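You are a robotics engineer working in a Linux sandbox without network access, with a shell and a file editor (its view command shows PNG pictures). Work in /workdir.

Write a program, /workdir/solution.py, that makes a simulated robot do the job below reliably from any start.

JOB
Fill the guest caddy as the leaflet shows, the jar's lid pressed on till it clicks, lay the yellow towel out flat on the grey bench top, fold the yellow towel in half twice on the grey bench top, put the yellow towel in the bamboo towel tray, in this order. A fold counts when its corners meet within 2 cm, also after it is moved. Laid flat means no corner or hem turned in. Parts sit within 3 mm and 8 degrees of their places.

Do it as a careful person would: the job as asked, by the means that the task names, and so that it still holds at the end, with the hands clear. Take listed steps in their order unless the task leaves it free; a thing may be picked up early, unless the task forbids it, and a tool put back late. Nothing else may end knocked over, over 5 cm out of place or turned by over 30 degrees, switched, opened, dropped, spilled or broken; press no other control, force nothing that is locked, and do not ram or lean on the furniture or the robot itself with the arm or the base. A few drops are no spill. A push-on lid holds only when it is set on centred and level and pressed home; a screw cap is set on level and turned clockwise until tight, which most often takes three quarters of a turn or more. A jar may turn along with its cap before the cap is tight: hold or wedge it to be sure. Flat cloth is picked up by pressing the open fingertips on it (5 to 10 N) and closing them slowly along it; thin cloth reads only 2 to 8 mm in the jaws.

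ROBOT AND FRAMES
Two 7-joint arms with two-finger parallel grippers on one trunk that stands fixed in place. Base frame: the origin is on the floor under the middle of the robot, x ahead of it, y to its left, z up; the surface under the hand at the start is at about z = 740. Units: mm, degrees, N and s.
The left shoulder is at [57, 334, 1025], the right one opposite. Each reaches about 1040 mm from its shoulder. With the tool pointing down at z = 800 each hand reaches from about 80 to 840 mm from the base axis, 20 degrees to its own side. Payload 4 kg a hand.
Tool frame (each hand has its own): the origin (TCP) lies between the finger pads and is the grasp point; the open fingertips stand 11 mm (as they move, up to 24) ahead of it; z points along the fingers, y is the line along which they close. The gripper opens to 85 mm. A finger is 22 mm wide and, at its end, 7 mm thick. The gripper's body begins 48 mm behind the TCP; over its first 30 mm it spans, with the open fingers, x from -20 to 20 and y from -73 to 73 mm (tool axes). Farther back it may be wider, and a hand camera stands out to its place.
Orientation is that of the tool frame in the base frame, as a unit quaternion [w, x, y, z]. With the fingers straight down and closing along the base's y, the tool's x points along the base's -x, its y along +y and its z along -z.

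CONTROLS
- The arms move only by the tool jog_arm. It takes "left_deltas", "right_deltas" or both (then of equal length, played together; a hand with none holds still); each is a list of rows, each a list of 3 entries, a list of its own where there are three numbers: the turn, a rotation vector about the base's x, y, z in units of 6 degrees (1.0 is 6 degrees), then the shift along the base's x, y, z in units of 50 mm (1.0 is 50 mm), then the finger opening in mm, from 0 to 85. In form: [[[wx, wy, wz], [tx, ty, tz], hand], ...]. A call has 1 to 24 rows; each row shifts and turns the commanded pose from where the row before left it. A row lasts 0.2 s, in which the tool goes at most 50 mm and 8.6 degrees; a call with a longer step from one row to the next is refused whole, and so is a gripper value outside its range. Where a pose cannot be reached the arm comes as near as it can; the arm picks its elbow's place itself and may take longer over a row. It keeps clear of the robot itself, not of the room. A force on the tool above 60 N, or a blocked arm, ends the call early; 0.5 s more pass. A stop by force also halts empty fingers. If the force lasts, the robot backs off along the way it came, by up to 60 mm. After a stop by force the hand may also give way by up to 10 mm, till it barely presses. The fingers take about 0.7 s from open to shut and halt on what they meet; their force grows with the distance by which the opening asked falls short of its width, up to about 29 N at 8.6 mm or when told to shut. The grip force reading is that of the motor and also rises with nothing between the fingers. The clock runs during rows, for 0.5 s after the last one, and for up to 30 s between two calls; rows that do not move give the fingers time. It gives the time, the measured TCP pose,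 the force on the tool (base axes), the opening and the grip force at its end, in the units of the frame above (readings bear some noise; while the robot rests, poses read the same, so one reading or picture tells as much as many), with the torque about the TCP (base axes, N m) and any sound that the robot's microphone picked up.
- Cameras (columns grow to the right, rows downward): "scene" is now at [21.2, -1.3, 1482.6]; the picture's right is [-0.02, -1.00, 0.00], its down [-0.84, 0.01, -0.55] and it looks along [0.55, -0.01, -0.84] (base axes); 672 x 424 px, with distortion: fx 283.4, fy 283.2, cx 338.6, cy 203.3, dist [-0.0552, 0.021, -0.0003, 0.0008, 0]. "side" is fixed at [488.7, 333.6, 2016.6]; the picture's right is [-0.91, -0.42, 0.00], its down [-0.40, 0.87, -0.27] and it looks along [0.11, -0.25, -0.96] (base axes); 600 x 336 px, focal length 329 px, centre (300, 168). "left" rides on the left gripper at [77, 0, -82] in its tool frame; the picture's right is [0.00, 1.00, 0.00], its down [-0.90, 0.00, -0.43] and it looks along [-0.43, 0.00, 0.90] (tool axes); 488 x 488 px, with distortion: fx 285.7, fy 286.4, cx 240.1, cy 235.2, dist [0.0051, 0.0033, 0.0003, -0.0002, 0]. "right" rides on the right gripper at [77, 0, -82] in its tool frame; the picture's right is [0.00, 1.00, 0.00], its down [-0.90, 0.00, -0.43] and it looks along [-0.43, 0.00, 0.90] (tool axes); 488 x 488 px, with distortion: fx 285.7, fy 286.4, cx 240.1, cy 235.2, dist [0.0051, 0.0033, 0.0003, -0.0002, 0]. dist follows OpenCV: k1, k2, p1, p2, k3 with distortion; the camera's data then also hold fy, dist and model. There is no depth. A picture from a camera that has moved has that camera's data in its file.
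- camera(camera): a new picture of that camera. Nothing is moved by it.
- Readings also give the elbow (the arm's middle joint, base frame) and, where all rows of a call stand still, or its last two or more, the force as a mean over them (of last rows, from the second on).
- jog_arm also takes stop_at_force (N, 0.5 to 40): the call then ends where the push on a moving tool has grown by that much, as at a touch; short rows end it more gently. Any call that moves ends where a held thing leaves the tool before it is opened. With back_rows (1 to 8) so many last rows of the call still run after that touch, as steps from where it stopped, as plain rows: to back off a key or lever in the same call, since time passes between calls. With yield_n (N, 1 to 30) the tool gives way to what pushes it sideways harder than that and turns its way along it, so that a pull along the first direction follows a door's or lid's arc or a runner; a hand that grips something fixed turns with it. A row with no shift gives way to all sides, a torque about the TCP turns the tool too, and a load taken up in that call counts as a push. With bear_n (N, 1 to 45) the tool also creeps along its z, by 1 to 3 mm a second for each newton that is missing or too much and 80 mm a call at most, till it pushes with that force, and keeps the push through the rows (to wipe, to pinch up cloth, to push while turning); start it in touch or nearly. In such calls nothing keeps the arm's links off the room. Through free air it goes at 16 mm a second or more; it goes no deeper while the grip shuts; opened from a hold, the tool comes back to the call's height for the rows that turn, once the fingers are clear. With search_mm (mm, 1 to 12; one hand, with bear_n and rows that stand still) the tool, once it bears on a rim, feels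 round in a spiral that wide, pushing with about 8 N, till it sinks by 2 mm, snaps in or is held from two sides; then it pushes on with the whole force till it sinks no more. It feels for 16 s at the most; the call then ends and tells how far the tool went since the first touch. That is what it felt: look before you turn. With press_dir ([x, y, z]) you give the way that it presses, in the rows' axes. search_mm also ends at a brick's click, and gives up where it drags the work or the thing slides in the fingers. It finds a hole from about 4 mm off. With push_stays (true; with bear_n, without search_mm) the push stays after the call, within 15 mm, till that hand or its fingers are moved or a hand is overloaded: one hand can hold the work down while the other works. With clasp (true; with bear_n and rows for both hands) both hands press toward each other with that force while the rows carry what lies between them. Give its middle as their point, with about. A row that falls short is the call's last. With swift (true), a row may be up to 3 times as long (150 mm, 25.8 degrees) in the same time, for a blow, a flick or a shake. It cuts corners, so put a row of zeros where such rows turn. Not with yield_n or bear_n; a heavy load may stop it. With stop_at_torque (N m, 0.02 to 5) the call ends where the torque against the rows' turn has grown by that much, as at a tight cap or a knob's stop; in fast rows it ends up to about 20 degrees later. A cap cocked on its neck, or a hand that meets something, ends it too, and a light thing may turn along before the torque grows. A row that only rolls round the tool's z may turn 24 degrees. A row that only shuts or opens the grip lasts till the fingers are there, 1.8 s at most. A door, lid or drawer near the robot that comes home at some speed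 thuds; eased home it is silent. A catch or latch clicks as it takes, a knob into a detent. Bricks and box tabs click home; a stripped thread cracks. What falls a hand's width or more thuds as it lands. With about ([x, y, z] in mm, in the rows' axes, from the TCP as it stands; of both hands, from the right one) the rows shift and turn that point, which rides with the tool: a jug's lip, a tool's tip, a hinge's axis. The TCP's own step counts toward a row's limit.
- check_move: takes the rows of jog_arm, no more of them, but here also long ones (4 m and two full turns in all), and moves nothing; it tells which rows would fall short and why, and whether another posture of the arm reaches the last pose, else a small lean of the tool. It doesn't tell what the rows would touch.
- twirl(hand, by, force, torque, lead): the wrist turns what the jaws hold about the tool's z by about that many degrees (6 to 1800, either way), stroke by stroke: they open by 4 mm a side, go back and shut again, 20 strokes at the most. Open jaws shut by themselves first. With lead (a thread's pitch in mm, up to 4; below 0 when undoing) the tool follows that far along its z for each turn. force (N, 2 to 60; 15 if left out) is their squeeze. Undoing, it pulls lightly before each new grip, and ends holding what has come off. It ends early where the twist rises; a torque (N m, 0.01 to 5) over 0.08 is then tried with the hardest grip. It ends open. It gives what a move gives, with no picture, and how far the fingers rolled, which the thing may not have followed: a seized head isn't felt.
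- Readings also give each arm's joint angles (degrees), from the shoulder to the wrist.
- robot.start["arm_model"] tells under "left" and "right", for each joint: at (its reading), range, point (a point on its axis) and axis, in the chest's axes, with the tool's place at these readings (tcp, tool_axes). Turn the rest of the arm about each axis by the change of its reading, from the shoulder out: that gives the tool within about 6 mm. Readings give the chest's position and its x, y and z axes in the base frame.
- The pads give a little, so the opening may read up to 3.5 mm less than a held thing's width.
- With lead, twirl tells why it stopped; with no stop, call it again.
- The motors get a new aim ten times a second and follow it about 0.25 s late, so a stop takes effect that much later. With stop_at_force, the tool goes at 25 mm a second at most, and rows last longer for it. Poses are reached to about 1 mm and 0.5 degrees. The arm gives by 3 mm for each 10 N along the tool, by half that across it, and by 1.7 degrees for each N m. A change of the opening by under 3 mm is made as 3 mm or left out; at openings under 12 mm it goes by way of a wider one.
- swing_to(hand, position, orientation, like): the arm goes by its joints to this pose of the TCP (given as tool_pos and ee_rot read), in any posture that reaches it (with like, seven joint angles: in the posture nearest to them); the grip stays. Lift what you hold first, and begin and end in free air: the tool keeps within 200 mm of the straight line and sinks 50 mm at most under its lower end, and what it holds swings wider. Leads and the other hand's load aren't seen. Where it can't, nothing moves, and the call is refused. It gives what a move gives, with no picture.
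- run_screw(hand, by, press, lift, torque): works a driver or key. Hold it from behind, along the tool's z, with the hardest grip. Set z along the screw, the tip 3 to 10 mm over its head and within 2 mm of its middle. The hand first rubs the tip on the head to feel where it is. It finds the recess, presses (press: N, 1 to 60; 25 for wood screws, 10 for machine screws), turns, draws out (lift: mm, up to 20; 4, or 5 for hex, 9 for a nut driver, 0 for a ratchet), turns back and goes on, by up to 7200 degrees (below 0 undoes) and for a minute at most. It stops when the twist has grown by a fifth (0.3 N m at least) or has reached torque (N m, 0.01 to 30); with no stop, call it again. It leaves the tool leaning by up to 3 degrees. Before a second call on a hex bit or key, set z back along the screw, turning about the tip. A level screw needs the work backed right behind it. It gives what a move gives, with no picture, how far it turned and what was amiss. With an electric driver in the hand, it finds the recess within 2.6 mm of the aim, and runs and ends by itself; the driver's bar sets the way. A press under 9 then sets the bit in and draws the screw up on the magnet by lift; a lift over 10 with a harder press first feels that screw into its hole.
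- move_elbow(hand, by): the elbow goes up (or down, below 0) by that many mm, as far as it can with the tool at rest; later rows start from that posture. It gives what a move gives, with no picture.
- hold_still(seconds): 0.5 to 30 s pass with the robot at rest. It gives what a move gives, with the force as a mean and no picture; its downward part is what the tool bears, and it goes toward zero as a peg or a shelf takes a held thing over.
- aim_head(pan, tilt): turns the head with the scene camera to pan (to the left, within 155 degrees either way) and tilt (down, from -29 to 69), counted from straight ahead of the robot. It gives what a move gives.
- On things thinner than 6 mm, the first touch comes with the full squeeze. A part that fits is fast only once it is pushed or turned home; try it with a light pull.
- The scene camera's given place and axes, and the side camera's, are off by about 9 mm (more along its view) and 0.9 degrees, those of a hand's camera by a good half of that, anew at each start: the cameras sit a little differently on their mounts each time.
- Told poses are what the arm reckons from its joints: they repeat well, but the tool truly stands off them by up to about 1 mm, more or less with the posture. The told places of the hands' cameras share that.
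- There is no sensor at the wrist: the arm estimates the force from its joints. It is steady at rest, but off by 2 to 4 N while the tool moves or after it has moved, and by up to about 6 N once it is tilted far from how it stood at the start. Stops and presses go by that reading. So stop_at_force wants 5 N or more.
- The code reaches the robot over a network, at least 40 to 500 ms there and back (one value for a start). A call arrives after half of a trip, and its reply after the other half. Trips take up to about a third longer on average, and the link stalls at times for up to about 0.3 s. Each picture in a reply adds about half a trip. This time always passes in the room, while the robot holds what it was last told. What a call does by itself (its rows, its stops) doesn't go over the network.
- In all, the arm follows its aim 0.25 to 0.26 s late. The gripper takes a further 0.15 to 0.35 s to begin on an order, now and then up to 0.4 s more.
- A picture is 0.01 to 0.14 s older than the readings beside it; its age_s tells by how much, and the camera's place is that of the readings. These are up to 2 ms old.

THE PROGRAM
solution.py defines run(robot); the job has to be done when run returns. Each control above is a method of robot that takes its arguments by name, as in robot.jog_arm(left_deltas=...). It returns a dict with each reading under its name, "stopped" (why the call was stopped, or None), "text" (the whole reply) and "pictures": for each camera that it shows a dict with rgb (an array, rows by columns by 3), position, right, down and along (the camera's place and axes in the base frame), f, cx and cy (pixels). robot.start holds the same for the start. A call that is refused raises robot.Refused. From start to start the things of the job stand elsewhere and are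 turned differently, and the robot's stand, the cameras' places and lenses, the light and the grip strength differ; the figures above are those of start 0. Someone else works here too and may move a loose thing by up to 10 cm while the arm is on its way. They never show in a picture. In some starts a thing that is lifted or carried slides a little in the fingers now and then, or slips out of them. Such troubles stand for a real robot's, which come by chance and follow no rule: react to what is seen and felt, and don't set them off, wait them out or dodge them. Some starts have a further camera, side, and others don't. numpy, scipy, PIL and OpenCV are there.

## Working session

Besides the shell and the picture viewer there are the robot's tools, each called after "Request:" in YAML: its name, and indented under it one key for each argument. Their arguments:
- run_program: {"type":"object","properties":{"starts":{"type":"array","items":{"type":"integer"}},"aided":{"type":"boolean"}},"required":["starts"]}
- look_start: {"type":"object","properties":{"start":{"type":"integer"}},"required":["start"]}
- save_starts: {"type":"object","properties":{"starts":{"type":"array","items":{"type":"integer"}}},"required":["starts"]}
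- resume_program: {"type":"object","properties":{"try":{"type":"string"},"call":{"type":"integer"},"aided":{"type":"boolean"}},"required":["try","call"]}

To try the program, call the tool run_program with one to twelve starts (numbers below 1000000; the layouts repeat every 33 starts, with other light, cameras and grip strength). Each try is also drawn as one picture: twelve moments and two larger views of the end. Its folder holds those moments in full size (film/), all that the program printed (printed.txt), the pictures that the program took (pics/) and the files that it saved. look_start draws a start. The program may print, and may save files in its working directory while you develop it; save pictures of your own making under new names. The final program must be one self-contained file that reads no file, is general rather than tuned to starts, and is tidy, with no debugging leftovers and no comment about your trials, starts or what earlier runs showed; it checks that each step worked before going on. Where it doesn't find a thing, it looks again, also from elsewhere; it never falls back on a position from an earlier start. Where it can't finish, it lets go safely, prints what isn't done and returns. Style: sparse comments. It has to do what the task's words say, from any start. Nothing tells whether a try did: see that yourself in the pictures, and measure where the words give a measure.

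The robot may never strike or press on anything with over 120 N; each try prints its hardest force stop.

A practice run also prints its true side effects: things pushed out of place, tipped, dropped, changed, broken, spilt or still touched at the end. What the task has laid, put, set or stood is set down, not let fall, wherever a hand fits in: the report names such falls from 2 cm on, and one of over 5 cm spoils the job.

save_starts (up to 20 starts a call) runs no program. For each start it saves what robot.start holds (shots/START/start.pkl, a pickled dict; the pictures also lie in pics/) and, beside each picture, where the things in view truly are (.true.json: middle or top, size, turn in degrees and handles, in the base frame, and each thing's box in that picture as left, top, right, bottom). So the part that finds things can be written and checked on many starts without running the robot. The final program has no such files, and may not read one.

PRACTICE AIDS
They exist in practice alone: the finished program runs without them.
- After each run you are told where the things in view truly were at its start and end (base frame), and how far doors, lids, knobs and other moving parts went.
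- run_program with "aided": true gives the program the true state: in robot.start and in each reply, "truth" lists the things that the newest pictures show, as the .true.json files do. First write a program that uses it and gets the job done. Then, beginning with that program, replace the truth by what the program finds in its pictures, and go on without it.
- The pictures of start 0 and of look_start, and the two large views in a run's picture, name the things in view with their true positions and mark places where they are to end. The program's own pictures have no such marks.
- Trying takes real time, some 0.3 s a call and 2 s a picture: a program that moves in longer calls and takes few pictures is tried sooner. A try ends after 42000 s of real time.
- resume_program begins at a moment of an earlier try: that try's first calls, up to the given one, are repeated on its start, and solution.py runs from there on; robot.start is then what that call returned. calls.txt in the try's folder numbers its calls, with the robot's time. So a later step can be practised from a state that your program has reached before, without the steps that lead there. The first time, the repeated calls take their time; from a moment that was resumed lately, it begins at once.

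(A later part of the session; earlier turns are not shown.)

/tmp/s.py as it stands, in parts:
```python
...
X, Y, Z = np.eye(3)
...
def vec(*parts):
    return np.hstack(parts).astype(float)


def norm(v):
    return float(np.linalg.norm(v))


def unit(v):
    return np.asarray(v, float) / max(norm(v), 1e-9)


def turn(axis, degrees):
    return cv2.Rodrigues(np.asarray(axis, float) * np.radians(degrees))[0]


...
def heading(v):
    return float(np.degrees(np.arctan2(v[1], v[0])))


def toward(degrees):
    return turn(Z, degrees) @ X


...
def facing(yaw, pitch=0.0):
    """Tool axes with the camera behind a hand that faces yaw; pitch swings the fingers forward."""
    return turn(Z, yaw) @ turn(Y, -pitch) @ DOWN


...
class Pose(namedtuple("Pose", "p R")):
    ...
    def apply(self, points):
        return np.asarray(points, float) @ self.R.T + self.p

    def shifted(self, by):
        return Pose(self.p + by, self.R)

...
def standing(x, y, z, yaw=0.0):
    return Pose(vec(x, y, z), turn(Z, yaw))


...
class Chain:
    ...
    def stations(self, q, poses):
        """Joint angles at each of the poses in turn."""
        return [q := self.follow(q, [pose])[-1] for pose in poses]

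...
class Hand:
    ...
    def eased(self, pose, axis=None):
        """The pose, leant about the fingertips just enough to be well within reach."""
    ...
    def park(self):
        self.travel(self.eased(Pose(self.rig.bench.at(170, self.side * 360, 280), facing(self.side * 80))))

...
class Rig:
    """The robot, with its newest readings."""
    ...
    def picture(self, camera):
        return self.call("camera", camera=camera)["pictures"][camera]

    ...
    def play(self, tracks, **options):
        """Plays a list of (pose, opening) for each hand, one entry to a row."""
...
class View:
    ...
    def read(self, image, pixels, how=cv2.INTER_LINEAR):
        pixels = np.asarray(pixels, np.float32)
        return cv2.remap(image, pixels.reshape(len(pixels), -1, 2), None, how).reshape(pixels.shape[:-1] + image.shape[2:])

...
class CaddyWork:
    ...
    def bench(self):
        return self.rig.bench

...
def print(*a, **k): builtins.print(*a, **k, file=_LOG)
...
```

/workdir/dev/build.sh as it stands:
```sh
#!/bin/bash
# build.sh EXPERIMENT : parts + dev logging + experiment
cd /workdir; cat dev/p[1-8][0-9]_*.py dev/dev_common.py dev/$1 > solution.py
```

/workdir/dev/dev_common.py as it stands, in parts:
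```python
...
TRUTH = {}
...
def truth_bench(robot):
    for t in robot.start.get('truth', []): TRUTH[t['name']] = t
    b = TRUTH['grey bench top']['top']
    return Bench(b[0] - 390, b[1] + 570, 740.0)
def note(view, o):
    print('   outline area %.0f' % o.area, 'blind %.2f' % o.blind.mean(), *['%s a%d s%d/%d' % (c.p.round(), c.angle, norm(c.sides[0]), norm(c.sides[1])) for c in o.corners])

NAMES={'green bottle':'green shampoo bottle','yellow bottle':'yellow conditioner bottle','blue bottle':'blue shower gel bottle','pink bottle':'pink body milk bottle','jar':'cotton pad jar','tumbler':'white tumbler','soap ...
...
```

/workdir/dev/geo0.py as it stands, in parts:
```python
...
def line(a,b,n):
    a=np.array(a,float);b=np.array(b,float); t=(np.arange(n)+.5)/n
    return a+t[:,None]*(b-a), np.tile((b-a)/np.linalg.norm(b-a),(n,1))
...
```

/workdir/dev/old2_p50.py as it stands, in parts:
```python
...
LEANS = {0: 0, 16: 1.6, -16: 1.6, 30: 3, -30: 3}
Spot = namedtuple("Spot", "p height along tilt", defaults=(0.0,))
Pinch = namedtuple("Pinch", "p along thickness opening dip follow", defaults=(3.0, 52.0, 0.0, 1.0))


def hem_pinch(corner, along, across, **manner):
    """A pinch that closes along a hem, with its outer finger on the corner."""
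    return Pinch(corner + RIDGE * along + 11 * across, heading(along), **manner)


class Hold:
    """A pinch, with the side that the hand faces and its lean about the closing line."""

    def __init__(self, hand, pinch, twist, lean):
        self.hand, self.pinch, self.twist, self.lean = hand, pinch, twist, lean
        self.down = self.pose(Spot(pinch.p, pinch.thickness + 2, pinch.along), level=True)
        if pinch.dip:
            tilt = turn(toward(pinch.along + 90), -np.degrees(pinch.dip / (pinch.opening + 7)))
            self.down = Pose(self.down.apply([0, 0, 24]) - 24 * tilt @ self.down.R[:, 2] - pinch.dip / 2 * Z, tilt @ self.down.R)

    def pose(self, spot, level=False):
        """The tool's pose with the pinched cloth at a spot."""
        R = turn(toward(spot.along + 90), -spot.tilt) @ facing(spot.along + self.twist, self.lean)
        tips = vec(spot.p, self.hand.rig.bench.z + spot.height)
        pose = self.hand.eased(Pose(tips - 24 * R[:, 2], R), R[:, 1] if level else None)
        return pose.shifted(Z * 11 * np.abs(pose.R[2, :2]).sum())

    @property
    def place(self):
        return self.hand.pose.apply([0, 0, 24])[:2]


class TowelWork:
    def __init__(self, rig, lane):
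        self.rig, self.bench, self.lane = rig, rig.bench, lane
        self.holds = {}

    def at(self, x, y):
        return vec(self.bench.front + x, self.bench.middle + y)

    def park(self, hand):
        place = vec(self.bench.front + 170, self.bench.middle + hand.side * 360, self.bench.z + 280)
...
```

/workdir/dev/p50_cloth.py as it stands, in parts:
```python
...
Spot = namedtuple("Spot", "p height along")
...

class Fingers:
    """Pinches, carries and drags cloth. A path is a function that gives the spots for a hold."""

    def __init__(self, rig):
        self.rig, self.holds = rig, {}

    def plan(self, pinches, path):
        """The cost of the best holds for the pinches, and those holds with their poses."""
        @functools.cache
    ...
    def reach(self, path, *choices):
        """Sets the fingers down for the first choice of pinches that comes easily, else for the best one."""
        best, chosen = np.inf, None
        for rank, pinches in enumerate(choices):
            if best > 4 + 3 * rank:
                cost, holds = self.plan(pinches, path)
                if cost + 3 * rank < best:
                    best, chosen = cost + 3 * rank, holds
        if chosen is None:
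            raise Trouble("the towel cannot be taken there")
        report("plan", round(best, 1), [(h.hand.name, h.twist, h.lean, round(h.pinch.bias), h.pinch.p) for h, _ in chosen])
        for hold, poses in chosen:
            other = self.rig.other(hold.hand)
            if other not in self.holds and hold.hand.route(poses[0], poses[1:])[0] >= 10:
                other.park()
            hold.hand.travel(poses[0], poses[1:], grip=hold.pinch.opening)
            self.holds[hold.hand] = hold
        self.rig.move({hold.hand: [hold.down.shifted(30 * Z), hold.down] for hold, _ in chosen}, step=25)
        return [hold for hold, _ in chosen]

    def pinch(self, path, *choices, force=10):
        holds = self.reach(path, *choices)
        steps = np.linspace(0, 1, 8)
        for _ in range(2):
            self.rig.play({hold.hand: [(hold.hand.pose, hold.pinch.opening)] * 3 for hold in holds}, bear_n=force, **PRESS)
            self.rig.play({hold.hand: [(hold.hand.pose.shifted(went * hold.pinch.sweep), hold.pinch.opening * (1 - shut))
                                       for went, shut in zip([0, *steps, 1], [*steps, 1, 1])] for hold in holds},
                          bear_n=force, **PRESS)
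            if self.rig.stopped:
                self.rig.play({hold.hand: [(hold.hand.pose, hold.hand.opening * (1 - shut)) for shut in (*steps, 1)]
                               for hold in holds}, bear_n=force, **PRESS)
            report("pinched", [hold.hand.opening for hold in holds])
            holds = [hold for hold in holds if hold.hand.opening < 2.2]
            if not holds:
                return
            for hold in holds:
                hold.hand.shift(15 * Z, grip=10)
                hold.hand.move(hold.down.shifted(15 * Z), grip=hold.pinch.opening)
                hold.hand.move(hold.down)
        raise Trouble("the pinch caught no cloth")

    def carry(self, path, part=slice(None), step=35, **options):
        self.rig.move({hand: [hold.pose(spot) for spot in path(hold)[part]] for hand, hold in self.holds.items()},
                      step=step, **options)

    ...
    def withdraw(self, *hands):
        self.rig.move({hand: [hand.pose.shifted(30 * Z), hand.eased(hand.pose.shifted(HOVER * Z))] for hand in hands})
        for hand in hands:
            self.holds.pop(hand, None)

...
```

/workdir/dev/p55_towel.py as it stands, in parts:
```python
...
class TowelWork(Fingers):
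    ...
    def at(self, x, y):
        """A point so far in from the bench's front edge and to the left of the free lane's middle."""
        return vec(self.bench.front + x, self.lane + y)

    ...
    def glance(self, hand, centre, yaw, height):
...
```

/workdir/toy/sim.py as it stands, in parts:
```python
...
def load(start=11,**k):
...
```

```bash
cd /workdir; cat dev/x8.py dev/x12.py; cat dev/old_p50.py | head -220; cat dev/g.sh dev/pick.py dev/mockall.sh dev/fake15.py
```

```text
@guarded
def run(robot):
    rig=Rig(robot); L,R=rig.hands
    first=[View(p) for n,p in robot.start['pictures'].items() if n not in ('left','right')]
    b=rig.bench=find_bench(first)
    if b.room(L.pose.p)<120: L.shift(Y*(b.room(L.pose.p)-120))
    TowelWork(rig,0).park(R)
    w=CaddyWork(rig); w.survey(first)
    for part in PARTS:
        for attempt in range(2):
            try: w.put(part); break
            except Trouble as e:
                print('Trouble',e)
                if L.grip==0 and L.opening>2: return
                w.rise()
    rig.picture('scene')
SHOW_TOWEL=True
def corners(): return np.array(TRUTH['yellow towel']['own_corners'],float)[:,:2]
def fold(w,P,goals,tops,back,brush=True):
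    rig=w.rig
    def at(st): return lambda hold:[Spot(goals[hold.hand]+a*toward(hold.pinch.along)[:2],tops[hold.hand]+h,hold.pinch.along) for a,h in st]
    def path(hold):
        pinch=hold.pinch; start=pinch.p+22*toward(pinch.along)[:2]; run=at([(-back,0)])(hold)[0].p-start; n=norm(run)+30
        return [Spot(start+t*run,tops[hold.hand]+10+lift*n,pinch.along) for t,lift in ((0.04,0.08),(0.38,0.37),(0.6,0.37),(0.92,0.1),(1,0))]+at([(15,10)])(hold)
    w.pinch(P,path,10); w.carry(path,slice(3),step=25); w.carry(path,slice(3,5),step=20)
    rig.picture('right')
    rig.play({h:[(h.pose,30)] for h in P})
    w.carry(at([(5-back,45)]))
    for h in P: rig.picture(h.name)
    if brush:
        for h in P: h.grip=0
        w.carry(at([(-112,45),(-112,30),(-112,1.5)]),step=20)
        w.carry(at([(-80,1.5),(-58,19),(-42,21),(-18,9),(8,6),(14,60)]),step=9)
        for h in P: rig.picture(h.name)
    w.holds.clear()
def transfer(w,c,g,P,fin):
    rig=w.rig; R=rig.right; u=toward(33)[:2]; a=toward(P.along)
    off=P.p-c+(P.opening/2-4)*a[:2]
    path=lambda hold:[Spot(o+off+a*u,h,P.along) for o,a,h in ((c,25,80),(c,100,180),(c,150,260),(g,175,260),(g,185,205),(g,110,135),(g,5,50),*fin(g))]
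    w.pinch({R:P},path,10); rig.picture('right')
    w.carry(path,slice(3),step=20); rig.wait(1); rig.picture('scene')
    w.carry(path,slice(3,5),step=25); rig.wait(1)
    w.carry(path,slice(5,7),step=15); rig.picture('right')
    w.carry(path,slice(7,None),step=8); rig.picture('right')
    R.stay(3,bear_n=6,press_dir=[0,0,-1])
    rig.play({R:[(R.pose.shifted(-a*t*24),16+48*t) for t in np.linspace(0,1,8)]},bear_n=6,press_dir=[0,0,-1]); rig.picture('right')
    R.shift(-vec(u,0)*20,step=6,bear_n=6,press_dir=[0,0,-1])
    w.withdraw(R); rig.picture('right')
@guarded
def run(robot):
    rig=Rig(robot); b=rig.bench=truth_bench(robot); L,R=rig.hands
    w=TowelWork(rig,b.middle-170); mock='V' in os.environ; x,y=X[:2],Y[:2]
    c=np.array([[685,-21],[687,-315],[289,-322],[288,-27.]])
    u=unit(c[1]-c[0]); v=unit(c[3]-c[0])
    fold(w,{L:hem_pinch(c[0],v,u),R:hem_pinch(c[1],v,-u)},{L:c[3]+19*u+3*x,R:c[2]-2*u+3*x},{L:12,R:12},57)
    d=corners() if not mock else c[[3,2,2,3]]; print('FOLD1',d[0]-d[3],d[1]-d[2])
    if max(norm(d[0]-d[3]),norm(d[1]-d[2]))>19: return
    w.park(L); l,r=vec((d[0]+d[3])[0]/2,d[3][1]),vec((d[1]+d[2])[0]/2,d[2][1])
    fold(w,{R:Pinch(l-26*y+15*x,-90,6,64,5),L:Pinch(l-24*y+172*x,-90,6,64,5)},{R:r+15*x,L:r+172*x},{R:24,L:34},69,False)
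    w.withdraw(L,R); w.park(L)
    if not mock: w.survey(R,vec(400,-240),-60,230); d=corners(); print('FOLD2',(d-d[2]).tolist())
    c=d.mean(0) if not mock else vec(300,-320)
    transfer(w,c,vec(530,-518),Pinch(c+26*toward(40)[:2],40,6,64,5,1),lambda g:[(g,5,36),(g,25,16)])
    if not mock: w.survey(R,vec(610,-450),-60,230); d=corners(); print('FOLD3',(d-d[2]).tolist())


# ---------------------------------------------------------------- handling the towel

PINCH_OPENING = 36.0
TWISTS = {180: 0, 0: 1, 135: 3, -135: 3, 45: 3.5, -45: 3.5, 90: 4, -90: 4}
LEANS = {0: 0, 18: 1.5, -18: 1.5}
Spot = namedtuple("Spot", "p height inward")


class Hold:
    """How a hand pinches a corner: how far in, and how it is turned against the corner's middle line."""

    def __init__(self, hand, corner, twist, lean, thickness):
        self.hand, self.twist, self.lean = hand, twist, lean
        self.depth = np.clip((35 if twist % 180 else 28) / np.tan(np.radians(corner.angle / 2)), 26, 60)
        self.aside = 0
        if FOLD and twist % 90:
            closing = 1 if twist % 180 == 45 else -1
            self.depth, self.aside = 30, -closing * 11
        self.down = self.pose(Spot(corner.p, thickness + 6, heading(corner.inward)), level=True)

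    def offset(self, inward):
        return (self.depth * toward(inward) + self.aside * toward(inward + 90))[:2]

    def pose(self, spot, level=False):
        """The tool's pose with the corner at a spot."""
        R = facing(spot.inward + self.twist, self.lean)
        tips = vec(spot.p + self.offset(spot.inward), self.hand.rig.bench.z + spot.height)
        pose = self.hand.eased(Pose(tips - 24 * R[:, 2], R), R[:, 1] if level else None)
        return pose.shifted(Z * (11 * abs(pose.R[2, 0]) + (PINCH_OPENING / 2 + 7) * abs(pose.R[2, 1])))

    @property
    def place(self):
        return self.hand.pose.apply([0, 0, 24])[:2]

FOLD = False
class TowelWork:
    def __init__(self, rig, lane):
        self.rig, self.bench, self.lane = rig, rig.bench, lane
        self.holds = {}

    def at(self, x, y):
        return vec(self.bench.front + x, self.bench.middle + y)

    def park(self, hand):
        place = vec(self.bench.front + 170, self.bench.middle + hand.side * 360, self.bench.z + 280)
        hand.travel(hand.eased(Pose(place, facing(hand.side * 80))))

    def survey(self, hand, centre, yaw, height=430):
        eye = vec(centre, self.bench.z + height) - 15 * toward(yaw)
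        hand.travel(hand.eased(Pose(eye, facing(yaw, -8))))
        view = hand.look()
        outline = Outline([view], self.bench, self.bench.z + 3)
        note(view, outline)
        return outline

    def plan(self, corners, path, thickness, twists):
        """Holds for the corners that let the hands follow the path, which gives the spots for a hold."""
        @functools.cache
        def option(hand, twist, lean):
            if hand not in corners:
                hold, q = self.holds[hand], hand.joints
                poses = [hand.pose, hand.pose, *map(hold.pose, path(hold))]
                strain = min(hand.strain(hand.chain.follow(q, poses)), 9)
            else:
                hold = Hold(hand, corners[hand], twist, lean, thickness)
                poses = [hold.down.shifted(100 * Z), hold.down, *map(hold.pose, path(hold))]
                strain, q, _ = hand.route(poses[0], poses[1:], heed=len(corners) == 1)
            return strain, hold, poses, strain < 10 and [hand.chain.body(q) for q in hand.chain.stations(q, poses)]

        hands = [hand for hand in self.rig.hands[::-1] if hand in corners or hand in self.holds]
        choices = itertools.product(*[[((twist, lean), twists[hand][twist] + LEANS[lean])
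                                       for twist in twists[hand] for lean in LEANS] if hand in corners else [((0, 0), 0)]
                                      for hand in hands])
        best, chosen = np.inf, None
        for choice in sorted(choices, key=lambda choice: sum(cost for _, cost in choice)):
            cost = sum(cost for _, cost in choice)
            if cost + 1.5 * len(hands) >= best:
                break
            options = [option(hand, *manner) for hand, (manner, _) in zip(hands, choice)]
            if all(bodies for *_, bodies in options):
                gap = min(map(apart, options[0][3], options[1][3])) if len(hands) == 2 else np.inf
                cost += sum(strain for strain, *_ in options) + max(0, 30 - gap) / 5
                if gap > 12 and cost < best:
                    best, chosen = cost, [(hold, poses) for _, hold, poses, _ in options if hold.hand in corners]
        if chosen is None:
            raise Trouble("the towel cannot be taken there")
        print('   plan', round(best, 1), [(h.hand.name, int(h.twist), h.lean) for h, _ in chosen])
        return chosen

    def pinch(self, corners, path, thickness=3.0, twists=None, force=7):
        chosen = self.plan(corners, path, thickness, twists or dict.fromkeys(corners, TWISTS))
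        for hold, poses in chosen:
            hold.hand.travel(poses[0], poses[1:], grip=PINCH_OPENING)
            self.holds[hold.hand] = hold
        self.rig.move({hold.hand: [hold.down] for hold, _ in chosen}, step=30)
        openings = [PINCH_OPENING, *np.linspace(PINCH_OPENING, 0, 8)[1:], 0]
        self.rig.play({hand: [(hand.pose, opening) for opening in openings] for hand in corners},
                      bear_n=force, press_dir=[0, 0, -1])
        if min(hand.opening for hand in corners) < 2.2:
            raise Trouble("the pinch caught no cloth")

    def carry(self, path, part=slice(None), step=35, **options):
        self.rig.move({hand: [hold.pose(spot) for spot in path(hold)[part]] for hand, hold in self.holds.items()},
                      step=step, **options)

    def release(self, *hands):
        self.rig.play({hand: [(hand.pose, PINCH_OPENING)] for hand in hands})
        self.rig.move({hand: [hand.pose.shifted(100 * Z)] for hand in hands})
        for hand in hands:
            self.holds.pop(hand, None)

    def shake(self, by, times=2):
        self.rig.play({hand: [(hand.pose.shifted(sign * by), 0) for sign in [1, -1] * times + [0]]
                       for hand in self.holds}, swift=True)

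    def abreast(self, stations, y, inward):
        """A path for corners side by side; inward is the left one's, and the right one's mirrors it."""
        return lambda hold: [Spot(vec(self.bench.front + x, y + hold.hand.side * span / 2), height,
                                  hold.hand.side * inward) for x, height, span in stations]

    def trail(self, corner, caddy):
        """Lifts the towel by one corner and lays it down in a line behind the right hand."""
        end = self.at(100, -470)
        lines = [unit(self.at(x, 0) - end) for x in range(150, 400, 20)]
        along = max(lines, key=lambda u: min(norm(end + 540 * u - caddy), 190) - u[0])
        way = [Spot(corner.p, 150, heading(corner.inward))]
        way += [Spot(end + along * run, height, heading(along)) for run, height in ((520, 500), (275, 255), (30, 25), (0, 12))]
        self.pinch({self.rig.right: corner}, lambda hold: way)
        self.carry(lambda hold: way[:2], step=40)
        self.rig.wait(1)
        self.carry(lambda hold: way[2:])

    def open_up(self, tip):
        """With one corner held, takes the opposite one and lays the diagonal so that the other two show."""
        left, right = self.rig.hands
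        span, y = np.hypot(TOWEL_SHORT, TOWEL_LONG) - 12, self.bench.middle - 175
        path = self.abreast([(220, 200, span - 20), (280, 310, span - 15), (280, 310, span), (350, 270, span), (230, 150, span),
                             (100, 35, span), (70, 14, span)], y, -90)
        self.pinch({left: tip}, path)
        self.carry(path, slice(2))
        self.rig.picture("scene")
        self.carry(self.abreast([(280, 310, span + 50)], y, -90), step=3, stop_at_force=5)
        print("span", norm(self.holds[left].place - self.holds[right].place), [h.depth for h in self.holds.values()])
        self.carry(path, slice(2, 3))
        self.shake(45 * Z)
        self.rig.picture("scene")
        self.carry(path, slice(3, 4))
        self.rig.wait(1)
        self.carry(path, slice(4, None), step=25)

    def lay_flat(self, corners):
        """Hangs the towel by a short hem and lays it down away from the robot."""
        span = TOWEL_SHORT - 4
        path = self.abreast([(190, 200, span - 20), (110, 420, span - 15), (80, 400, span), (130, 330, span),
                             (420, 50, span), (472, 12, span)], self.lane, -135)
        self.pinch(corners, path)
        self.carry(path, slice(2))
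        self.rig.picture("scene")
        self.carry(self.abreast([(110, 420, span + 50)], self.lane, -135), step=3, stop_at_force=5)
        print("span", norm(self.holds[self.rig.left].place - self.holds[self.rig.right].place), [h.depth for h in self.holds.values()])
        self.carry(path, slice(2, 3))
        self.rig.wait(1)
        self.rig.picture("scene")
        self.carry(path, slice(3, None), step=25)
        self.release(*self.rig.hands)

    def fold(self, pairs, thickness, short, style):
        """Brings a corner in each hand over onto its partner."""
        def path(hold):
            corner, partner = pairs[hold.hand]
            inward, across = heading(corner.inward), unit(partner.p - corner.p)
            reach = norm(partner.p - corner.p) - 2 * hold.offset(inward) @ across - short
            return [Spot(corner.p + t * reach * across, 2 * thickness + 8 + reach * lift, inward)
                    for t, lift in ((0.08, 0.12), (0.38, 0.4), (0.58, 0.4), (0.9, 0.12), (1, 0))]

        global FOLD
        FOLD = True
        twists = {}
        for hand, (corner, partner) in pairs.items():
            t = 45 * np.sign(wrap(heading(partner.p - corner.p) - heading(corner.inward)))
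            t = [0, t, -t][style]
            twists[hand] = {wrap(t + 180): 0, t: 1}
        self.pinch({hand: pair[0] for hand, pair in pairs.items()}, path, thickness, twists)
        self.carry(path, slice(3), step=25)
        self.rig.picture("scene")
        self.carry(path, slice(3, None), step=20)
        self.rig.picture("scene")
        self.release(*pairs)
#!/bin/bash
# g.sh RUNPREFIX REGEX [width]
cd /workdir/runs; for d in $1*; do grep -E "$2" $d/log.txt | sed -e 's/  */ /g' -e 's/\[ /[/g' -e "s/^/${d##*start}:/" | cut -c1-${3:-160}; done
import cv2,numpy as np,glob,re,sys
# pick.py RUN cols size x0,y0,w  start:#n ... : chosen pictures by log number
def pic(d,n):
    log=open(d+'/log.txt').read().split('\n'); cams=[l for l in log if re.match(r'#\d+ camera',l)]
    fs=[f for f in sorted(glob.glob(d+'/pics/*.png')) if not f.split('/')[-1].startswith('000')][-len(cams):]
    return next((f,l) for f,l in zip(fs,cams) if l.startswith(f'#{n} '))
if __name__=='__main__':
    run,cols,sz=sys.argv[1],int(sys.argv[2]),int(sys.argv[3]); x,y,w=map(int,sys.argv[4].split(',')); ims=[]
    for a in sys.argv[5:]:
        s,ns=a.split(':')
        for n in ns.split(','):
            f,l=pic(f'/workdir/runs/{run}_start{s}',n); im=cv2.imread(f)
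            im=im[60:400,230:570] if 'scene' in f else im[y:y+w,x:x+w]
            im=cv2.resize(im,(sz,sz),interpolation=cv2.INTER_CUBIC); cv2.putText(im,f'{s} #{n}',(3,12),0,.45,(0,0,255)); ims.append(im)
            print(s,n,re.sub(r"[',()]","",l.split(' ',3)[3]).replace('] [','|'))
    while len(ims)%cols: ims.append(ims[0]*0)
    cv2.imwrite('/workdir/v/a.png',np.vstack([np.hstack(ims[i:i+cols]) for i in range(0,len(ims),cols)]))
#!/bin/bash
# mockall.sh FAKE [starts] : plans of all layouts with the kinematic mock
cd /workdir; cat solution.py dev/$1 > /tmp/s.py; shift
one(){ V=0 N=$1 python3 dev/mock.py $1 /tmp/s.py > /tmp/mock_$1.txt 2>&1; }; export -f one
echo ${@:-$(seq 0 32)} | tr ' ' '\n' | OMP_NUM_THREADS=1 xargs -P2 -I{} bash -c 'one {}'
SHOW_TOWEL=False
import types
_n=[0]
def _poly(pts):
    pts=np.array(pts,float); rim=np.vstack([np.linspace(a,b,200)[:-1] for a,b in zip(pts,np.roll(pts,-1,0))]); return Outline(rim,np.zeros(len(rim)))
def search(shape,views,*a): return Sighting(standing(*views[0].hand.rig.bench.at(420,-440)),1,1,1)
def fit(shape,pose,*a,**k): return Sighting(pose,1,1,1)
def _survey(w,hand,centre,yaw,height,thickness=3,whole=True):
    w.glance(hand,centre,yaw,height); i=_n[0]; _n[0]+=1; at=w.at
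    rect=lambda x0,x1,y0,y1:_poly([at(x1,y1),at(x0,y1),at(x0,y0),at(x1,y0)])
    if i==0:
        c=vec(TRUTH['yellow towel']['own_corners'][2][:2]); return _poly([c,c+100*flat(15),c+[220,120],c+[150,200],c+[60,190],c+100*flat(105)])
    if i==1:
        A=w.holds[w.right].place; h=heading(centre-A); t=A+455*flat(h); return _poly([A,t+110*flat(h-135),t,t+110*flat(h+135)])
    if i==2: return _poly([at(70,235),at(70,-255),at(305,235-176)])
    if i==3: return rect(85,465,-147,147)
    if i==4: return rect(35,415,-147,147) 
    if i==5 and START%2: return _poly([at(452,110),at(415,147),at(60,147),at(60,-147),at(452,-147)])
    if i==5: _n[0]+=1
    if i in(5,6): return rect(75,467,-147,147)
    if i==7: return rect(80,285,-147,147)
    return rect(80,290,-110,50)
TowelWork.survey=_survey
```

View /workdir/start0/pics/000_scene.png

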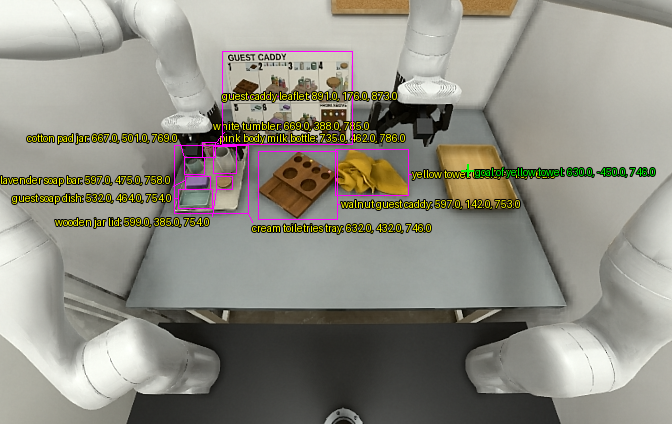

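```bash
cd /workdir; ls runs | tr '\n' ' '; echo; python3 - <<'E'
import json,glob
for f in sorted(glob.glob('shots/0/pics/*scene.true.json')):
    for t in json.load(open(f))['things']:
        if 'towel' in t['name']: print(t)
E
tail -5 runs/028_start11/printed.txt; ls runs/028_start11
```

```text
003_start0 004_start0 005_start0 006_start0 007_start0 007_start1 007_start2 008_start0 008_start1 008_start10 008_start11 008_start2 008_start3 008_start4 008_start5 008_start6 008_start7 008_start8 008_start9 009_start11 010_start11 011_start11 012_start11 013_start11 014_start11 015_start11 016_start11 017_start33 017_start34 017_start35 017_start36 017_start37 017_start38 017_start39 017_start40 017_start41 017_start42 017_start49 017_start63 018_start11 019_start11 020_start11 021_start11 022_start11 023_start11 024_start11 025_start11 026_start11 027_start11 028_start11 029_start11 030_start11 031_start11 032_start12 032_start13 032_start14 032_start16 032_start17 032_start2 032_start20 032_start24 032_start25 032_start30 032_start31 032_start32 
{'name': 'yellow towel', 'centre': [638.0, -74.0, 762.0], 'corners': [[608.0, 18.0, 760.0], [550.0, -215.0, 747.0], [598.0, -216.0, 745.0], [742.0, -32.0, 759.0]], 'top_z': 804.0, 'own_corners': [[625.0, 11.0, 743.0], [557.0, -100.0, 752.0], [550.0, -215.0, 747.0], [670.0, 14.0, 776.0]], 'lies_open': 0.25, 'box': [335, 149, 408, 195]}
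{'name': 'bamboo towel tray', 'top': [630.0, -450.0, 746.0], 'size': [196.0, 246.0], 'yaw': -90.0}
calls.txt
film
film.png
log.txt
pics
printed.txt
solution.py
```

```bash
cd /workdir; for r in 019 020 021 022 023 024 025 026 027 028 029 030 031; do echo "== $r"; grep -E "FOLD|SCORE|Trouble|Error" runs/${r}_start11/log.txt | tr -d '\n' | cut -c1-420; echo; done; grep -E "camera" runs/028_start11/log.txt | sed -e "s/[',()]//g" | cut -c1-130
```

```text
== 019

== 020

== 021
FOLD1 [-52.   1.] [-40.   0.]

== 022
FOLD1 [-13.  -7.] [-14.  -3.]FOLD2 [[-16.0, -6.0], [0.0, 0.0], [-14.0, -12.0], [-27.0, -17.0]]

== 023
FOLD tilt [ 1.   0.  -0.3] [ 0.9  0.  -0.4]FOLD1 [-36.  -1.] [-25.   3.]

== 024
FOLD1 [-5. -3.] [-8.  6.]FOLD2 [[5.0, -32.0], [0.0, 0.0], [8.0, -6.0], [8.0, -12.0]]

== 025
FOLD2 [[4.0, -32.0], [0.0, 0.0], [8.0, -5.0], [6.0, -11.0]]

== 026
FOLD2 [[-52.0, -13.0], [0.0, 0.0], [39.0, -3.0], [-42.0, 18.0]]

== 027
FOLD2 [[4.0, -25.0], [0.0, 0.0], [90.0, 26.0], [0.0, -16.0]]

== 028
FOLD1 [ -6. -12.] [-2. -6.]FOLD2 [[-1.0, -5.0], [-2.0, -6.0], [0.0, 0.0], [0.0, 13.0]]FOLD3 [[2.0, -3.0], [22.0, 14.0], [0.0, 0.0], [1.0, 11.0]]

== 029
FOLD2 [[2.0, 96.0], [-2.0, -6.0], [0.0, 0.0], [140.0, 165.0]]FOLD3 [[-40.0, -239.0], [56.0, -121.0], [0.0, 0.0], [283.0, -66.0]]

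== 030
FOLD2 [[-1.0, -28.0], [-2.0, -6.0], [0.0, 0.0], [-6.0, -5.0]]FOLD3 [[-52.0, -207.0], [-50.0, -190.0], [0.0, 0.0], [-61.0, -180.0]]

== 031
FOLD2 [[-4.0, -5.0], [-2.0, -6.0], [0.0, 0.0], [-7.0, 33.0]]

#8 camera right [[364 -36 753] [362 -330 752] [294 -322 743] [298 -28 754]] 0.51 776.0
#11 camera left [[364 -35 757] [356 -330 762] [294 -323 743] [298 -28 754]] 0.51 774.0
#12 camera right [[364 -35 757] [356 -330 762] [294 -323 743] [298 -28 754]] 0.51 774.0
#15 camera left [[291 -39 748] [292 -328 751] [294 -322 743] [297 -27 750]] 0.51 759.0
#16 camera right [[291 -39 748] [292 -328 751] [294 -322 743] [297 -27 750]] 0.51 759.0
#25 camera right [[297 -253 808] [293 -316 751] [295 -310 743] [312 -250 801]] 0.26 819.0
#28 camera right [[294 -315 757] [293 -316 751] [295 -310 743] [295 -297 760]] 0.26 777.0
#29 camera left [[294 -315 757] [293 -316 751] [295 -310 743] [295 -297 760]] 0.26 777.0
#33 camera right [[294 -315 757] [293 -316 751] [295 -310 743] [295 -297 760]] 0.26 777.0
#38 camera right [[333 -282 753] [334 -280 749] [327 -279 746] [327 -273 772]] 0.24 783.0
#41 camera scene [[460 -197 1000] [460 -196 996] [454 -196 992] [452 -185 1018]] 0.14 1028.0
#45 camera right [[574 -485 795] [574 -484 790] [567 -485 786] [566 -473 812]] 0.24 823.0
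#47 camera right [[591 -475 763] [591 -475 759] [584 -475 755] [583 -464 781]] 0.25 791.0
#50 camera right [[559 -502 764] [577 -486 754] [555 -501 749] [559 -489 774]] 0.27 779.0
#53 camera right [[541 -514 764] [561 -497 754] [539 -511 749] [540 -500 774]] 0.27 780.0
#55 camera right [[541 -514 764] [561 -497 754] [539 -511 749] [540 -500 774]] 0.27 780.0
```

```bash
cd /workdir; dev/g.sh 032 "SCORE" 150; cat toy/mini.py; cat toy/e7.py
```

```text
13:SCORE flat open 1.0 top 746.0 spread 498 [[244, -12, 743], [250, -311, 745], [648, -303, 743], [642, -7, 743]]
13:SCORE fold1 open 0.51 top 758.0 spread 299 [[256, -12, 743], [261, -311, 744], [251, -303, 748], [252, -14, 748]]
13:SCORE fold2 open 0.27 top 779.0 spread 21 [[260, -110, 758], [266, -108, 743], [253, -124, 743], [257, -112, 763]]
13:SCORE tray open 0.29 top 786.0 spread 166 [[532, -395, 754], [538, -361, 749], [554, -526, 749], [525, -405, 762]]
14:SCORE flat open 1.0 top 748.0 spread 494 [[285, -298, 743], [285, 0, 743], [681, -3, 745], [680, -290, 746]]
14:SCORE fold1 open 0.51 top 756.0 spread 301 [[295, -299, 743], [295, 0, 743], [300, 2, 749], [294, -288, 749]]
14:SCORE fold2 open 0.28 top 773.0 spread 20 [[310, -97, 743], [297, -97, 753], [301, -101, 762], [300, -114, 745]]
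17:SCORE flat open 1.0 top 749.0 spread 496 [[650, -98, 743], [664, -396, 743], [268, -415, 749], [253, -120, 743]]
17:SCORE fold1 open 0.47 top 764.0 spread 300 [[301, -112, 758], [329, -406, 758], [267, -410, 750], [265, -118, 743]]
17:SCORE fold2 open 0.23 top 791.0 spread 96 [[304, -206, 764], [349, -267, 743], [286, -194, 743], [269, -219, 743]]
2:SCORE flat open 1.0 top 753.0 spread 493 [[677, -15, 743], [673, -300, 745], [283, -312, 743], [286, -14, 743]]
2:SCORE fold1 open 0.51 top 762.0 spread 298 [[291, -32, 749], [308, -304, 757], [290, -311, 743], [296, -13, 743]]
2:SCORE fold2 open 0.29 top 783.0 spread 43 [[303, -124, 755], [335, -110, 743], [308, -81, 743], [300, -109, 748]]
20:SCORE flat open 1.0 top 747.0 spread 500 [[648, -18, 743], [662, -313, 743], [263, -328, 743], [250, -30, 743]]
20:SCORE fold1 open 0.51 top 759.0 spread 297 [[247, -35, 748], [256, -318, 758], [270, -330, 743], [255, -33, 743]]
20:SCORE fold2 open 0.3 top 790.0 spread 71 [[235, -136, 744], [281, -166, 743], [303, -116, 743], [249, -133, 743]]
24:SCORE flat open 1.0 top 750.0 spread 494 [[257, 30, 743], [263, -268, 746], [659, -256, 743], [653, 35, 744]]
24:SCORE fold1 open 0.52 top 757.0 spread 301 [[269, 31, 743], [271, -268, 744], [242, -254, 744], [246, 32, 743]]
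24:SCORE fold2 open 0.3 top 774.0 spread 51 [[275, -62, 754], [287, -29, 743], [252, -66, 743], [252, -59, 749]]
31:SCORE flat open 1.0 top 746.0 spread 497 [[643, -60, 743], [653, -356, 743], [255, -368, 744], [246, -71, 743]]
31:SCORE fold1 open 0.49 top 765.0 spread 304 [[307, -67, 756], [311, -362, 765], [265, -368, 744], [256, -72, 743]]
31:SCORE fold2 open 0.27 top 792.0 spread 80 [[330, -181, 773], [265, -183, 743], [264, -136, 743], [262, -170, 753]]
from sim import *
from multiprocessing import Pool
import functools; print=functools.partial(print,flush=True)
np.set_printoptions(precision=0,suppress=True,linewidth=200,legacy='1.25')
class M:
    """spot = (x,y,height,along,tilt); tilt>0 leans the wrist toward along"""
    def __init__(s,young=2.5e5,tray=None,**k):
        s.sim,_,s.ns=load(young=young,**k); s.toy=s.sim.toy; s.at={}
    def pose(s,sp):
        x,y,h,a,t=(*sp,0)[:5]; n=s.ns; R=n['turn'](n['toward'](a+90),t)@n['facing'](a+90)
        return n['Pose'](np.array([x,y,740+h])-24*R[:,2],R)
    def go(s,step=25,g=None,**spots):
        S=s.sim; goals={dict(L='left',R='right')[k]:s.pose(v) for k,v in spots.items()}; s.at.update(spots)
        for h in goals:
            if g is not None: S.aim[h]=g
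        n=max(S.cmd[h].steps_to(p,step,8) for h,p in goals.items()); S.advance(goals,max(.2*n,.05))
    def put(s,g,**spots):
        S=s.sim
        for k,v in spots.items():
            h=dict(L='left',R='right')[k]; S.cmd[h]=s.pose((v[0],v[1],v[2]+40,*v[3:])); S.g[h]=S.aim[h]=g
            for j in 'ab': s.toy.d.joint(h+j).qpos=g/2e3
        S.place(); S.calm=0; s.go(**spots)
    def pinch(s,g=52,follow=1,**spots):
        s.put(g,**spots); S=s.sim; H={dict(L='left',R='right')[k]:v for k,v in spots.items()}
        for u in np.linspace(0,1,7)[1:].tolist()+[1]:
            for h in H: S.aim[h]=g*(1-u)
            S.advance({h:s.pose(v).shifted(u*follow*(g/2-4)*s.ns['toward'](v[3])) for h,v in H.items()},.15,1e-9,np.array([0,0,-1.]))
        for k,v in spots.items(): s.at[k]=(*(np.array(v[:2])+follow*(g/2-4)*s.ns['flat'](v[3])),*v[2:])
    def away(s,*ks,up=80):
        s.go(30,**{k:(*s.at[k][:2],s.at[k][2]+up,*s.at[k][3:]) for k in ks or s.at}); s.wait(.6)
    def wait(s,t): s.sim.calm=0; s.sim.advance({},t)
    def snap(s,l=''): s.sim.snap(l)
    def flat(s,x,y,yaw=0): flat_at(s.sim,x,y,yaw)
    @property
    def c(s): return corners(s.sim)
    @property
    def spread(s): c=s.c[:,:2]; return np.linalg.norm(c[:,None]-c,axis=2).max()
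def section(v,pads,axis,centre,span,size=(240,150),label='',along=None):
    """mesh lines that run along the viewing plane's horizontal axis"""
    W,H=size; im=np.full((H,W,3),245,np.uint8); k=W/span; sg=1 if axis==0 else -1
    px=lambda p:(np.stack([sg*(p[...,axis]-centre)*k+W/2,H-12-(p[...,2]-740)*k],-1)*16).astype(np.int32)
    im[H-12:]=200; along=axis if along is None else along
    lines=[v[:,j] for j in (0,4,9)] if along==0 else [v[i] for i in (0,3,6,9,12)]
    for l,c in zip(lines,((0,0,220),(0,150,0),(220,0,0)) if along==0 else ((0,0,220),(150,150,255),(0,150,0),(255,190,150),(220,0,0))):
        cv2.polylines(im,[px(l)],False,c,1,cv2.LINE_AA,4)
        for e in (0,-1): cv2.circle(im,tuple(px(l[e]).tolist()),32,c,-1,cv2.LINE_AA,4)
    for p in pads: cv2.polylines(im,[cv2.convexHull(px(p))],True,(120,120,120),1,cv2.LINE_AA,4)
    cv2.putText(im,label,(2,11),0,.38,(0,0,0)); im[-1]=im[:,-1]=0; return im
def grid(rows,path='/workdir/v/a.png'):
    n=max(sum(i.shape[1] for i in r) for r in rows); out=[]
    for r in rows:
        h=max(i.shape[0] for i in r); im=np.hstack([np.pad(i,((0,h-i.shape[0]),(0,0),(0,0))) for i in r]); out.append(np.pad(im,((0,0),(0,n-im.shape[1]),(0,0))))
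    cv2.imwrite(path,np.vstack(out))
def par(f,args):
    with Pool(2) as p: return p.starmap(f,args,1)
def halved(m,x0=284,y0=-170,axis=0,off=(0,0)):
    """fold 1, ideal; axis 0: far half onto the near half"""
    m.flat(0,0); v=m.toy.v.copy()
    if axis==0:
        top=np.arange(13)>6; v[top,:,0]*=-1; v[top,:,2]=749; v[7,:,2]=755; v[top,:,0]+=2.5+off[0]; v[top,:,1]+=off[1]*np.linspace(1/6,1,6)[:,None]; v+=[x0+196,y0,0]
    else:
        top=np.arange(10)>4; v[:,top,1]*=-1; v[:,top,2]=749; v[:,5,2]=774; v[:,5,1]-=8; v[:,6:,1]+=4; v+=[x0+196,y0,0]
    m.toy.set(v); m.wait(.8)
def tiles(m,axis,centre,span,size=(170,130),along=None): return [section(v,p,axis,centre,span,size,l,along) for l,v,p in m.sim.shots]
def top(m,span=330,size=130): return [draw(m.toy.v,m.toy.tri,(),'top',size,span=span)]
from mini import *
def run(name,young):
    m=M(young); m.flat(480,-170); y=lambda s:-170+s*136
    def go(x,h,t=0,step=25,g=None): m.go(step,g,L=(x,y(1),h,0,t),R=(x,y(-1),h,0,t))
    m.pinch(56,0,L=(484,y(1),3,0),R=(484,y(-1),3,0)); t=40*('t' in name)
    go(480,120); go(300,230); m.wait(1); m.snap('%s %.1f'%(name,young/1e5))
    if 'g' in name: go(300,195); go(380,165,t*.3,20); m.snap(); go(470,90,t*.7,20)
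    else: go(300,195); go(320,165,0,20); m.snap(); go(420,70,t*.7,20)
    m.snap(); go(500,14,t,20); m.wait(.3); m.snap(); go(500.1,14,t,.1,40); m.away(); m.snap(); c=m.c
    print(name,young,(c[0]-c[1]),(c[3]-c[2]),m.toy.v[...,2].max())
    return tiles(m,0,400,380,(210,125))
grid(par(run,[(n,y) for n in('p','g','gt') for y in(6e4,2e5)]))
```

```bash
cd /workdir; cp dev/p50_cloth.py dev/old4_p50.py; cp dev/p55_towel.py dev/old4_p55.py; python3 - <<'E'
import re
s=open('dev/p50_cloth.py').read()
a=s.index('Spot = namedtuple'); b=s.index('class Fingers')
s=s[:a]+'''Spot = namedtuple("Spot", "p height along tilt", defaults=(0.0,))


def flat(degrees):
    return toward(degrees)[:2]


class Pinch(namedtuple("Pinch", "p along thickness opening dip follow force corner", defaults=(3.0, 52.0, 0.0, True, 10.0, None))):
    """Fingers that close on the line along, which points into the cloth; the outer one may dip to the bench beside it."""

    @classmethod
    def on_hem(cls, corner, side):
        """A flat layer only gathers along a hem; side is -1 for the one clockwise of the corner's middle line."""
        along = corner.inward + side * corner.angle / 2
        return cls(corner.p + 31 * flat(along) + 11 * flat(along - 90 * side), along, corner=corner)

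    @classmethod
    def across(cls, corner):
        """A corner that is creased already gathers across its middle line."""
        depth = np.clip(28 / np.tan(np.radians(corner.angle / 2)), 26, 60)
        return cls(corner.p + depth * flat(corner.inward), corner.inward + 90, 3, 36, 0, False, 7, corner)

    def spot(self, corner, height, inward):
        """Where the fingertips are when the pinched corner is at a place."""
        turned = inward - self.corner.inward
        return Spot(corner + turn(Z, turned)[:2, :2] @ (self.p - self.corner.p), height, self.along + turned)

    @property
    def sweep(self):
        """The hand follows its outer finger, so that the inner one keeps the rest of the towel in place."""
        return toward(self.along) * self.follow * (self.opening / 2 - 4)


class Hold:
    """A pinch, with the side that the hand faces and its lean about the closing line."""

    def __init__(self, hand, pinch, twist, lean):
        self.hand, self.pinch, self.twist, self.lean = hand, pinch, twist, lean
        down = self.pose(Spot(pinch.p, pinch.thickness + 2, pinch.along), level=pinch.opening > 0)
        R = turn(toward(pinch.along + 90), -np.degrees(pinch.dip / (pinch.opening + 7))) @ down.R
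        self.down = Pose(down.apply([0, 0, 24]) - 24 * R[:, 2] - pinch.dip / 2 * Z, R)

    def pose(self, spot, level=False):
        """The tool's pose with the fingertips at a spot; its tilt leans the wrist ahead."""
        R = turn(toward(spot.along + 90), spot.tilt) @ facing(spot.along + self.twist, self.lean)
        tips = vec(spot.p, self.hand.rig.bench.z + spot.height)
        pose = self.hand.eased(Pose(tips - 24 * R[:, 2], R), R[:, 1] if level else None)
        return pose.shifted(Z * 11 * np.abs(pose.R[2, :2]).sum())

    @property
    def place(self):
        return self.hand.pose.apply([0, 0, 24])[:2]

    @property
    def along(self):
        return self.hand.pose.R[:, 1] * -np.sign(self.twist)


'''+s[b:]
s=s.replace("round(h.pinch.bias), h.pinch.p","h.pinch.opening, h.pinch.p")
s=s.replace("""    def pinch(self, path, *choices, force=10):
        holds = self.reach(path, *choices)
        steps = np.linspace(0, 1, 8)
""","""    def pinch(self, path, *choices):
        holds = self.reach(path, *choices)
        steps, force = np.linspace(0, 1, 8), holds[0].pinch.force
""")
open('dev/p50_cloth.py','w').write(s)
s=open('dev/dev_common.py').read()
s=s.replace("def note(view, o):\n","def note(view, o):\n    if o is None: return print('   no outline')\n")
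s=s.replace("    return r\nRig.call","    if r.get('time_s', 0) > CAP: raise RuntimeError('time cap')\n    return r\nCAP = 1e9\nRig.call")
open('dev/dev_common.py','w').write(s)
E
cat > dev/x16.py <<'E'
SHOW_TOWEL=True
def corners(): return np.array(TRUTH['yellow towel']['own_corners'],float)[:,:2]
def score(tag):
    t=TRUTH['yellow towel']; d=np.array(t['own_corners'],float)
    print('SCORE',tag,'open',t['lies_open'],'top',t['top_z'],'spread %.0f'%max(norm((a-b)[:2]) for a in d for b in d),d.astype(int).tolist())
def hang(w,choices,origin,goal,yaw,stations,phases,opening,floor=0):
    """origin: the point under the pinches' middle; goal: where the free ends land"""
    rig=w.rig
    def path(hold):
        p=hold.pinch; off=turn(Z,yaw-p.along)[:2,:2]@(p.p+p.sweep[:2]-origin)
        off=off-flat(yaw)*(off@flat(yaw))
        return [Spot(p.p+p.sweep[:2],70,p.along),Spot(p.p+p.sweep[:2],stations[0][1]-20,p.along)]+[Spot(goal+off+a*flat(yaw),h+floor,yaw,t) for a,h,t in stations]
    w.pinch(path,*choices); i=0
    for n,step,wait in phases:
        if step is None:
            rig.play({h:[(h.pose,opening)] for h in w.holds})
        else:
            w.carry(path,slice(i,i+n),step=step); i+=n
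        if wait: rig.wait(wait)
        rig.picture('right')
    w.withdraw(*w.holds)
@guarded
def run(robot):
    rig=Rig(robot); b=rig.bench=truth_bench(robot); L,R=rig.hands; mock='V' in os.environ
    c=TRUTH['walnut guest caddy']; w=TowelWork(rig,standing(*c['centre'][:2],740,c['yaw'])); w.lane=b.middle-165
    c=np.array([[685,-21],[687,-315],[289,-322],[288,-27.]]); x,y=X[:2],Y[:2]
    l,r=(c[0]+c[3])/2,(c[1]+c[2])/2; u=unit(r-l); yaw=heading(u)+90
    hang(w,[{L:Pinch(l+12*u,yaw,3,56,0,False),R:Pinch(r-12*u,yaw,3,56,0,False)}],(l+r)/2,w.at(75,0),0,
         [(10,225,30),(10,190,30),(28,160,30),(125,68,40),(205,10,45),(225,25,45),(245,60,45)],[(3,30,1),(2,20,0),(2,20,0),(0,None,0),(2,15,0)],24)
    L.park(); w.glance(R,w.at(170,0),-70,300); score('fold1')
    d=corners() if not mock else np.array([[290,-25],[290,-320]])[[0,1,1,0]]
    if max(norm(d[0]-d[3]),norm(d[1]-d[2]))>22: return
    l,r=(d[0]+d[3])/2,(d[1]+d[2])/2; u=unit(l-r); yaw=heading(u); near=r+(l-r)*4/9
    P=[Pinch(near+i*flat(yaw-90),yaw,6,64,0,False) for i in (17,168)]
    hang(w,[dict(zip((L,R),P)),dict(zip((R,L),P))],near,vec(near[0],w.lane-130),90,
         [(12,185,45),(12,155,45),(27,124,45),(72,112,45),(122,52,45),(145,26,45),(155,50,45),(165,80,45)],[(3,30,1),(2,15,0),(1,15,0),(2,20,0),(0,None,0),(2,15,0)],30)
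    L.park(); w.glance(R,w.at(170,-60),-70,220); score('fold2')
E
dev/build.sh x16.py; echo > dev/none.py; dev/mockall.sh none.py 11; grep -E "LIMIT|ARMS|plan|Error|Trouble" /tmp/mock_11.txt; tail -3 /tmp/mock_11.txt | cut -c1-200
```

```text
  > plan 0.0 [('right', -90, 0, 56, array([ 487.9, -306.5])), ('left', 90, 0, 56, array([486.6, -36. ]))]
  > plan 4.1 [('right', -90, -16, 64, array([ 458. , -188.9])), ('left', -90, 0, 64, array([ 307. , -188.9]))]
   !!!!! ARMS 11
#45 camera right ('[[636, 6, 743], [538, -87, 754], [489, -192, 744], [680, -18, 766]]', 0.25, 801.0)
SCORE fold2 open 0.25 top 801.0 spread 258 [[636, 6, 743], [538, -87, 754], [489, -192, 744], [680, -18, 766]]
6.2347118854522705
```

Request:
resume_program:
  try: "018_start11"
  call: 58
  aided: true

```text
start 11: the program ran to its end; ended at 220 s after 45 calls; force stops 0; side effects: none; picture: runs/033_start11/film.png
truly, at the start (base frame, mm): walnut guest caddy middle [614.0, 190.0, 753.0], turned -112.0 degrees; green shampoo bottle middle [730.0, 430.0, 786.0], turned -86.0 degrees; yellow conditioner bottle middle [723.0, 519.0, 786.0], turned -86.0 degrees; blue shower gel bottle middle [733.0, 385.0, 786.0], turned -86.0 degrees; pink body milk bottle middle [727.0, 475.0, 786.0], turned -86.0 degrees; cotton pad jar middle [655.0, 494.0, 769.0], turned -86.0 degrees; white tumbler middle [662.0, 399.0, 785.0], turned -86.0 degrees; guest soap dish middle [523.0, 472.0, 754.0], turned -86.0 degrees; lavender soap bar middle [588.0, 484.0, 758.0], turned -86.0 degrees; wooden jar lid middle [592.0, 394.0, 754.0], turned -86.0 degrees; yellow towel middle [622.0, -98.0, 762.0], its own corners [[636.0, 6.0, 743.0], [538.0, -87.0, 754.0], [489.0, -192.0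, 744.0], [680.0, -18.0, 766.0]], 25% lying open; grey bench top top [600.0, -10.0, 740.0], turned -90.0 degrees; bamboo towel tray top [630.0, -450.0, 746.0], turned -90.0 degrees; cream toiletries tray middle [624.0, 442.0, 746.0], turned -86.0 degrees
truly, at the end (base frame, mm): walnut guest caddy middle [614.0, 190.0, 753.0], turned -112.0 degrees; green shampoo bottle middle [730.0, 430.0, 786.0], turned -86.0 degrees; yellow conditioner bottle middle [723.0, 519.0, 786.0], turned -86.0 degrees; blue shower gel bottle middle [733.0, 385.0, 786.0], turned -86.0 degrees; pink body milk bottle middle [727.0, 475.0, 786.0], turned -86.0 degrees; cotton pad jar middle [655.0, 494.0, 769.0], turned -86.0 degrees; white tumbler middle [662.0, 399.0, 785.0], turned -86.0 degrees; guest soap dish middle [523.0, 472.0, 754.0], turned -86.0 degrees; lavender soap bar middle [588.0, 484.0, 758.0], turned -86.0 degrees; wooden jar lid middle [592.0, 394.0, 754.0], turned -86.0 degrees; yellow towel middle [405.0, -208.0, 751.0], its own corners [[321.0, -308.0, 743.0], [322.0, -273.0, 759.0], [308.0, -265.0, 757.0], [304.0, -270.0, 743.0]], 29% lying open; grey bench top top [600.0, -10.0, 740.0], turned -90.0 degrees; bamboo towel tray top [630.0, -450.0, 746.0], turned -90.0 degrees; cream toiletries tray middle [624.0, 442.0, 746.0], turned -86.0 degrees; bamboo towel tray middle [630.0, -450.0, 754.0], turned -90.0 degrees
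```

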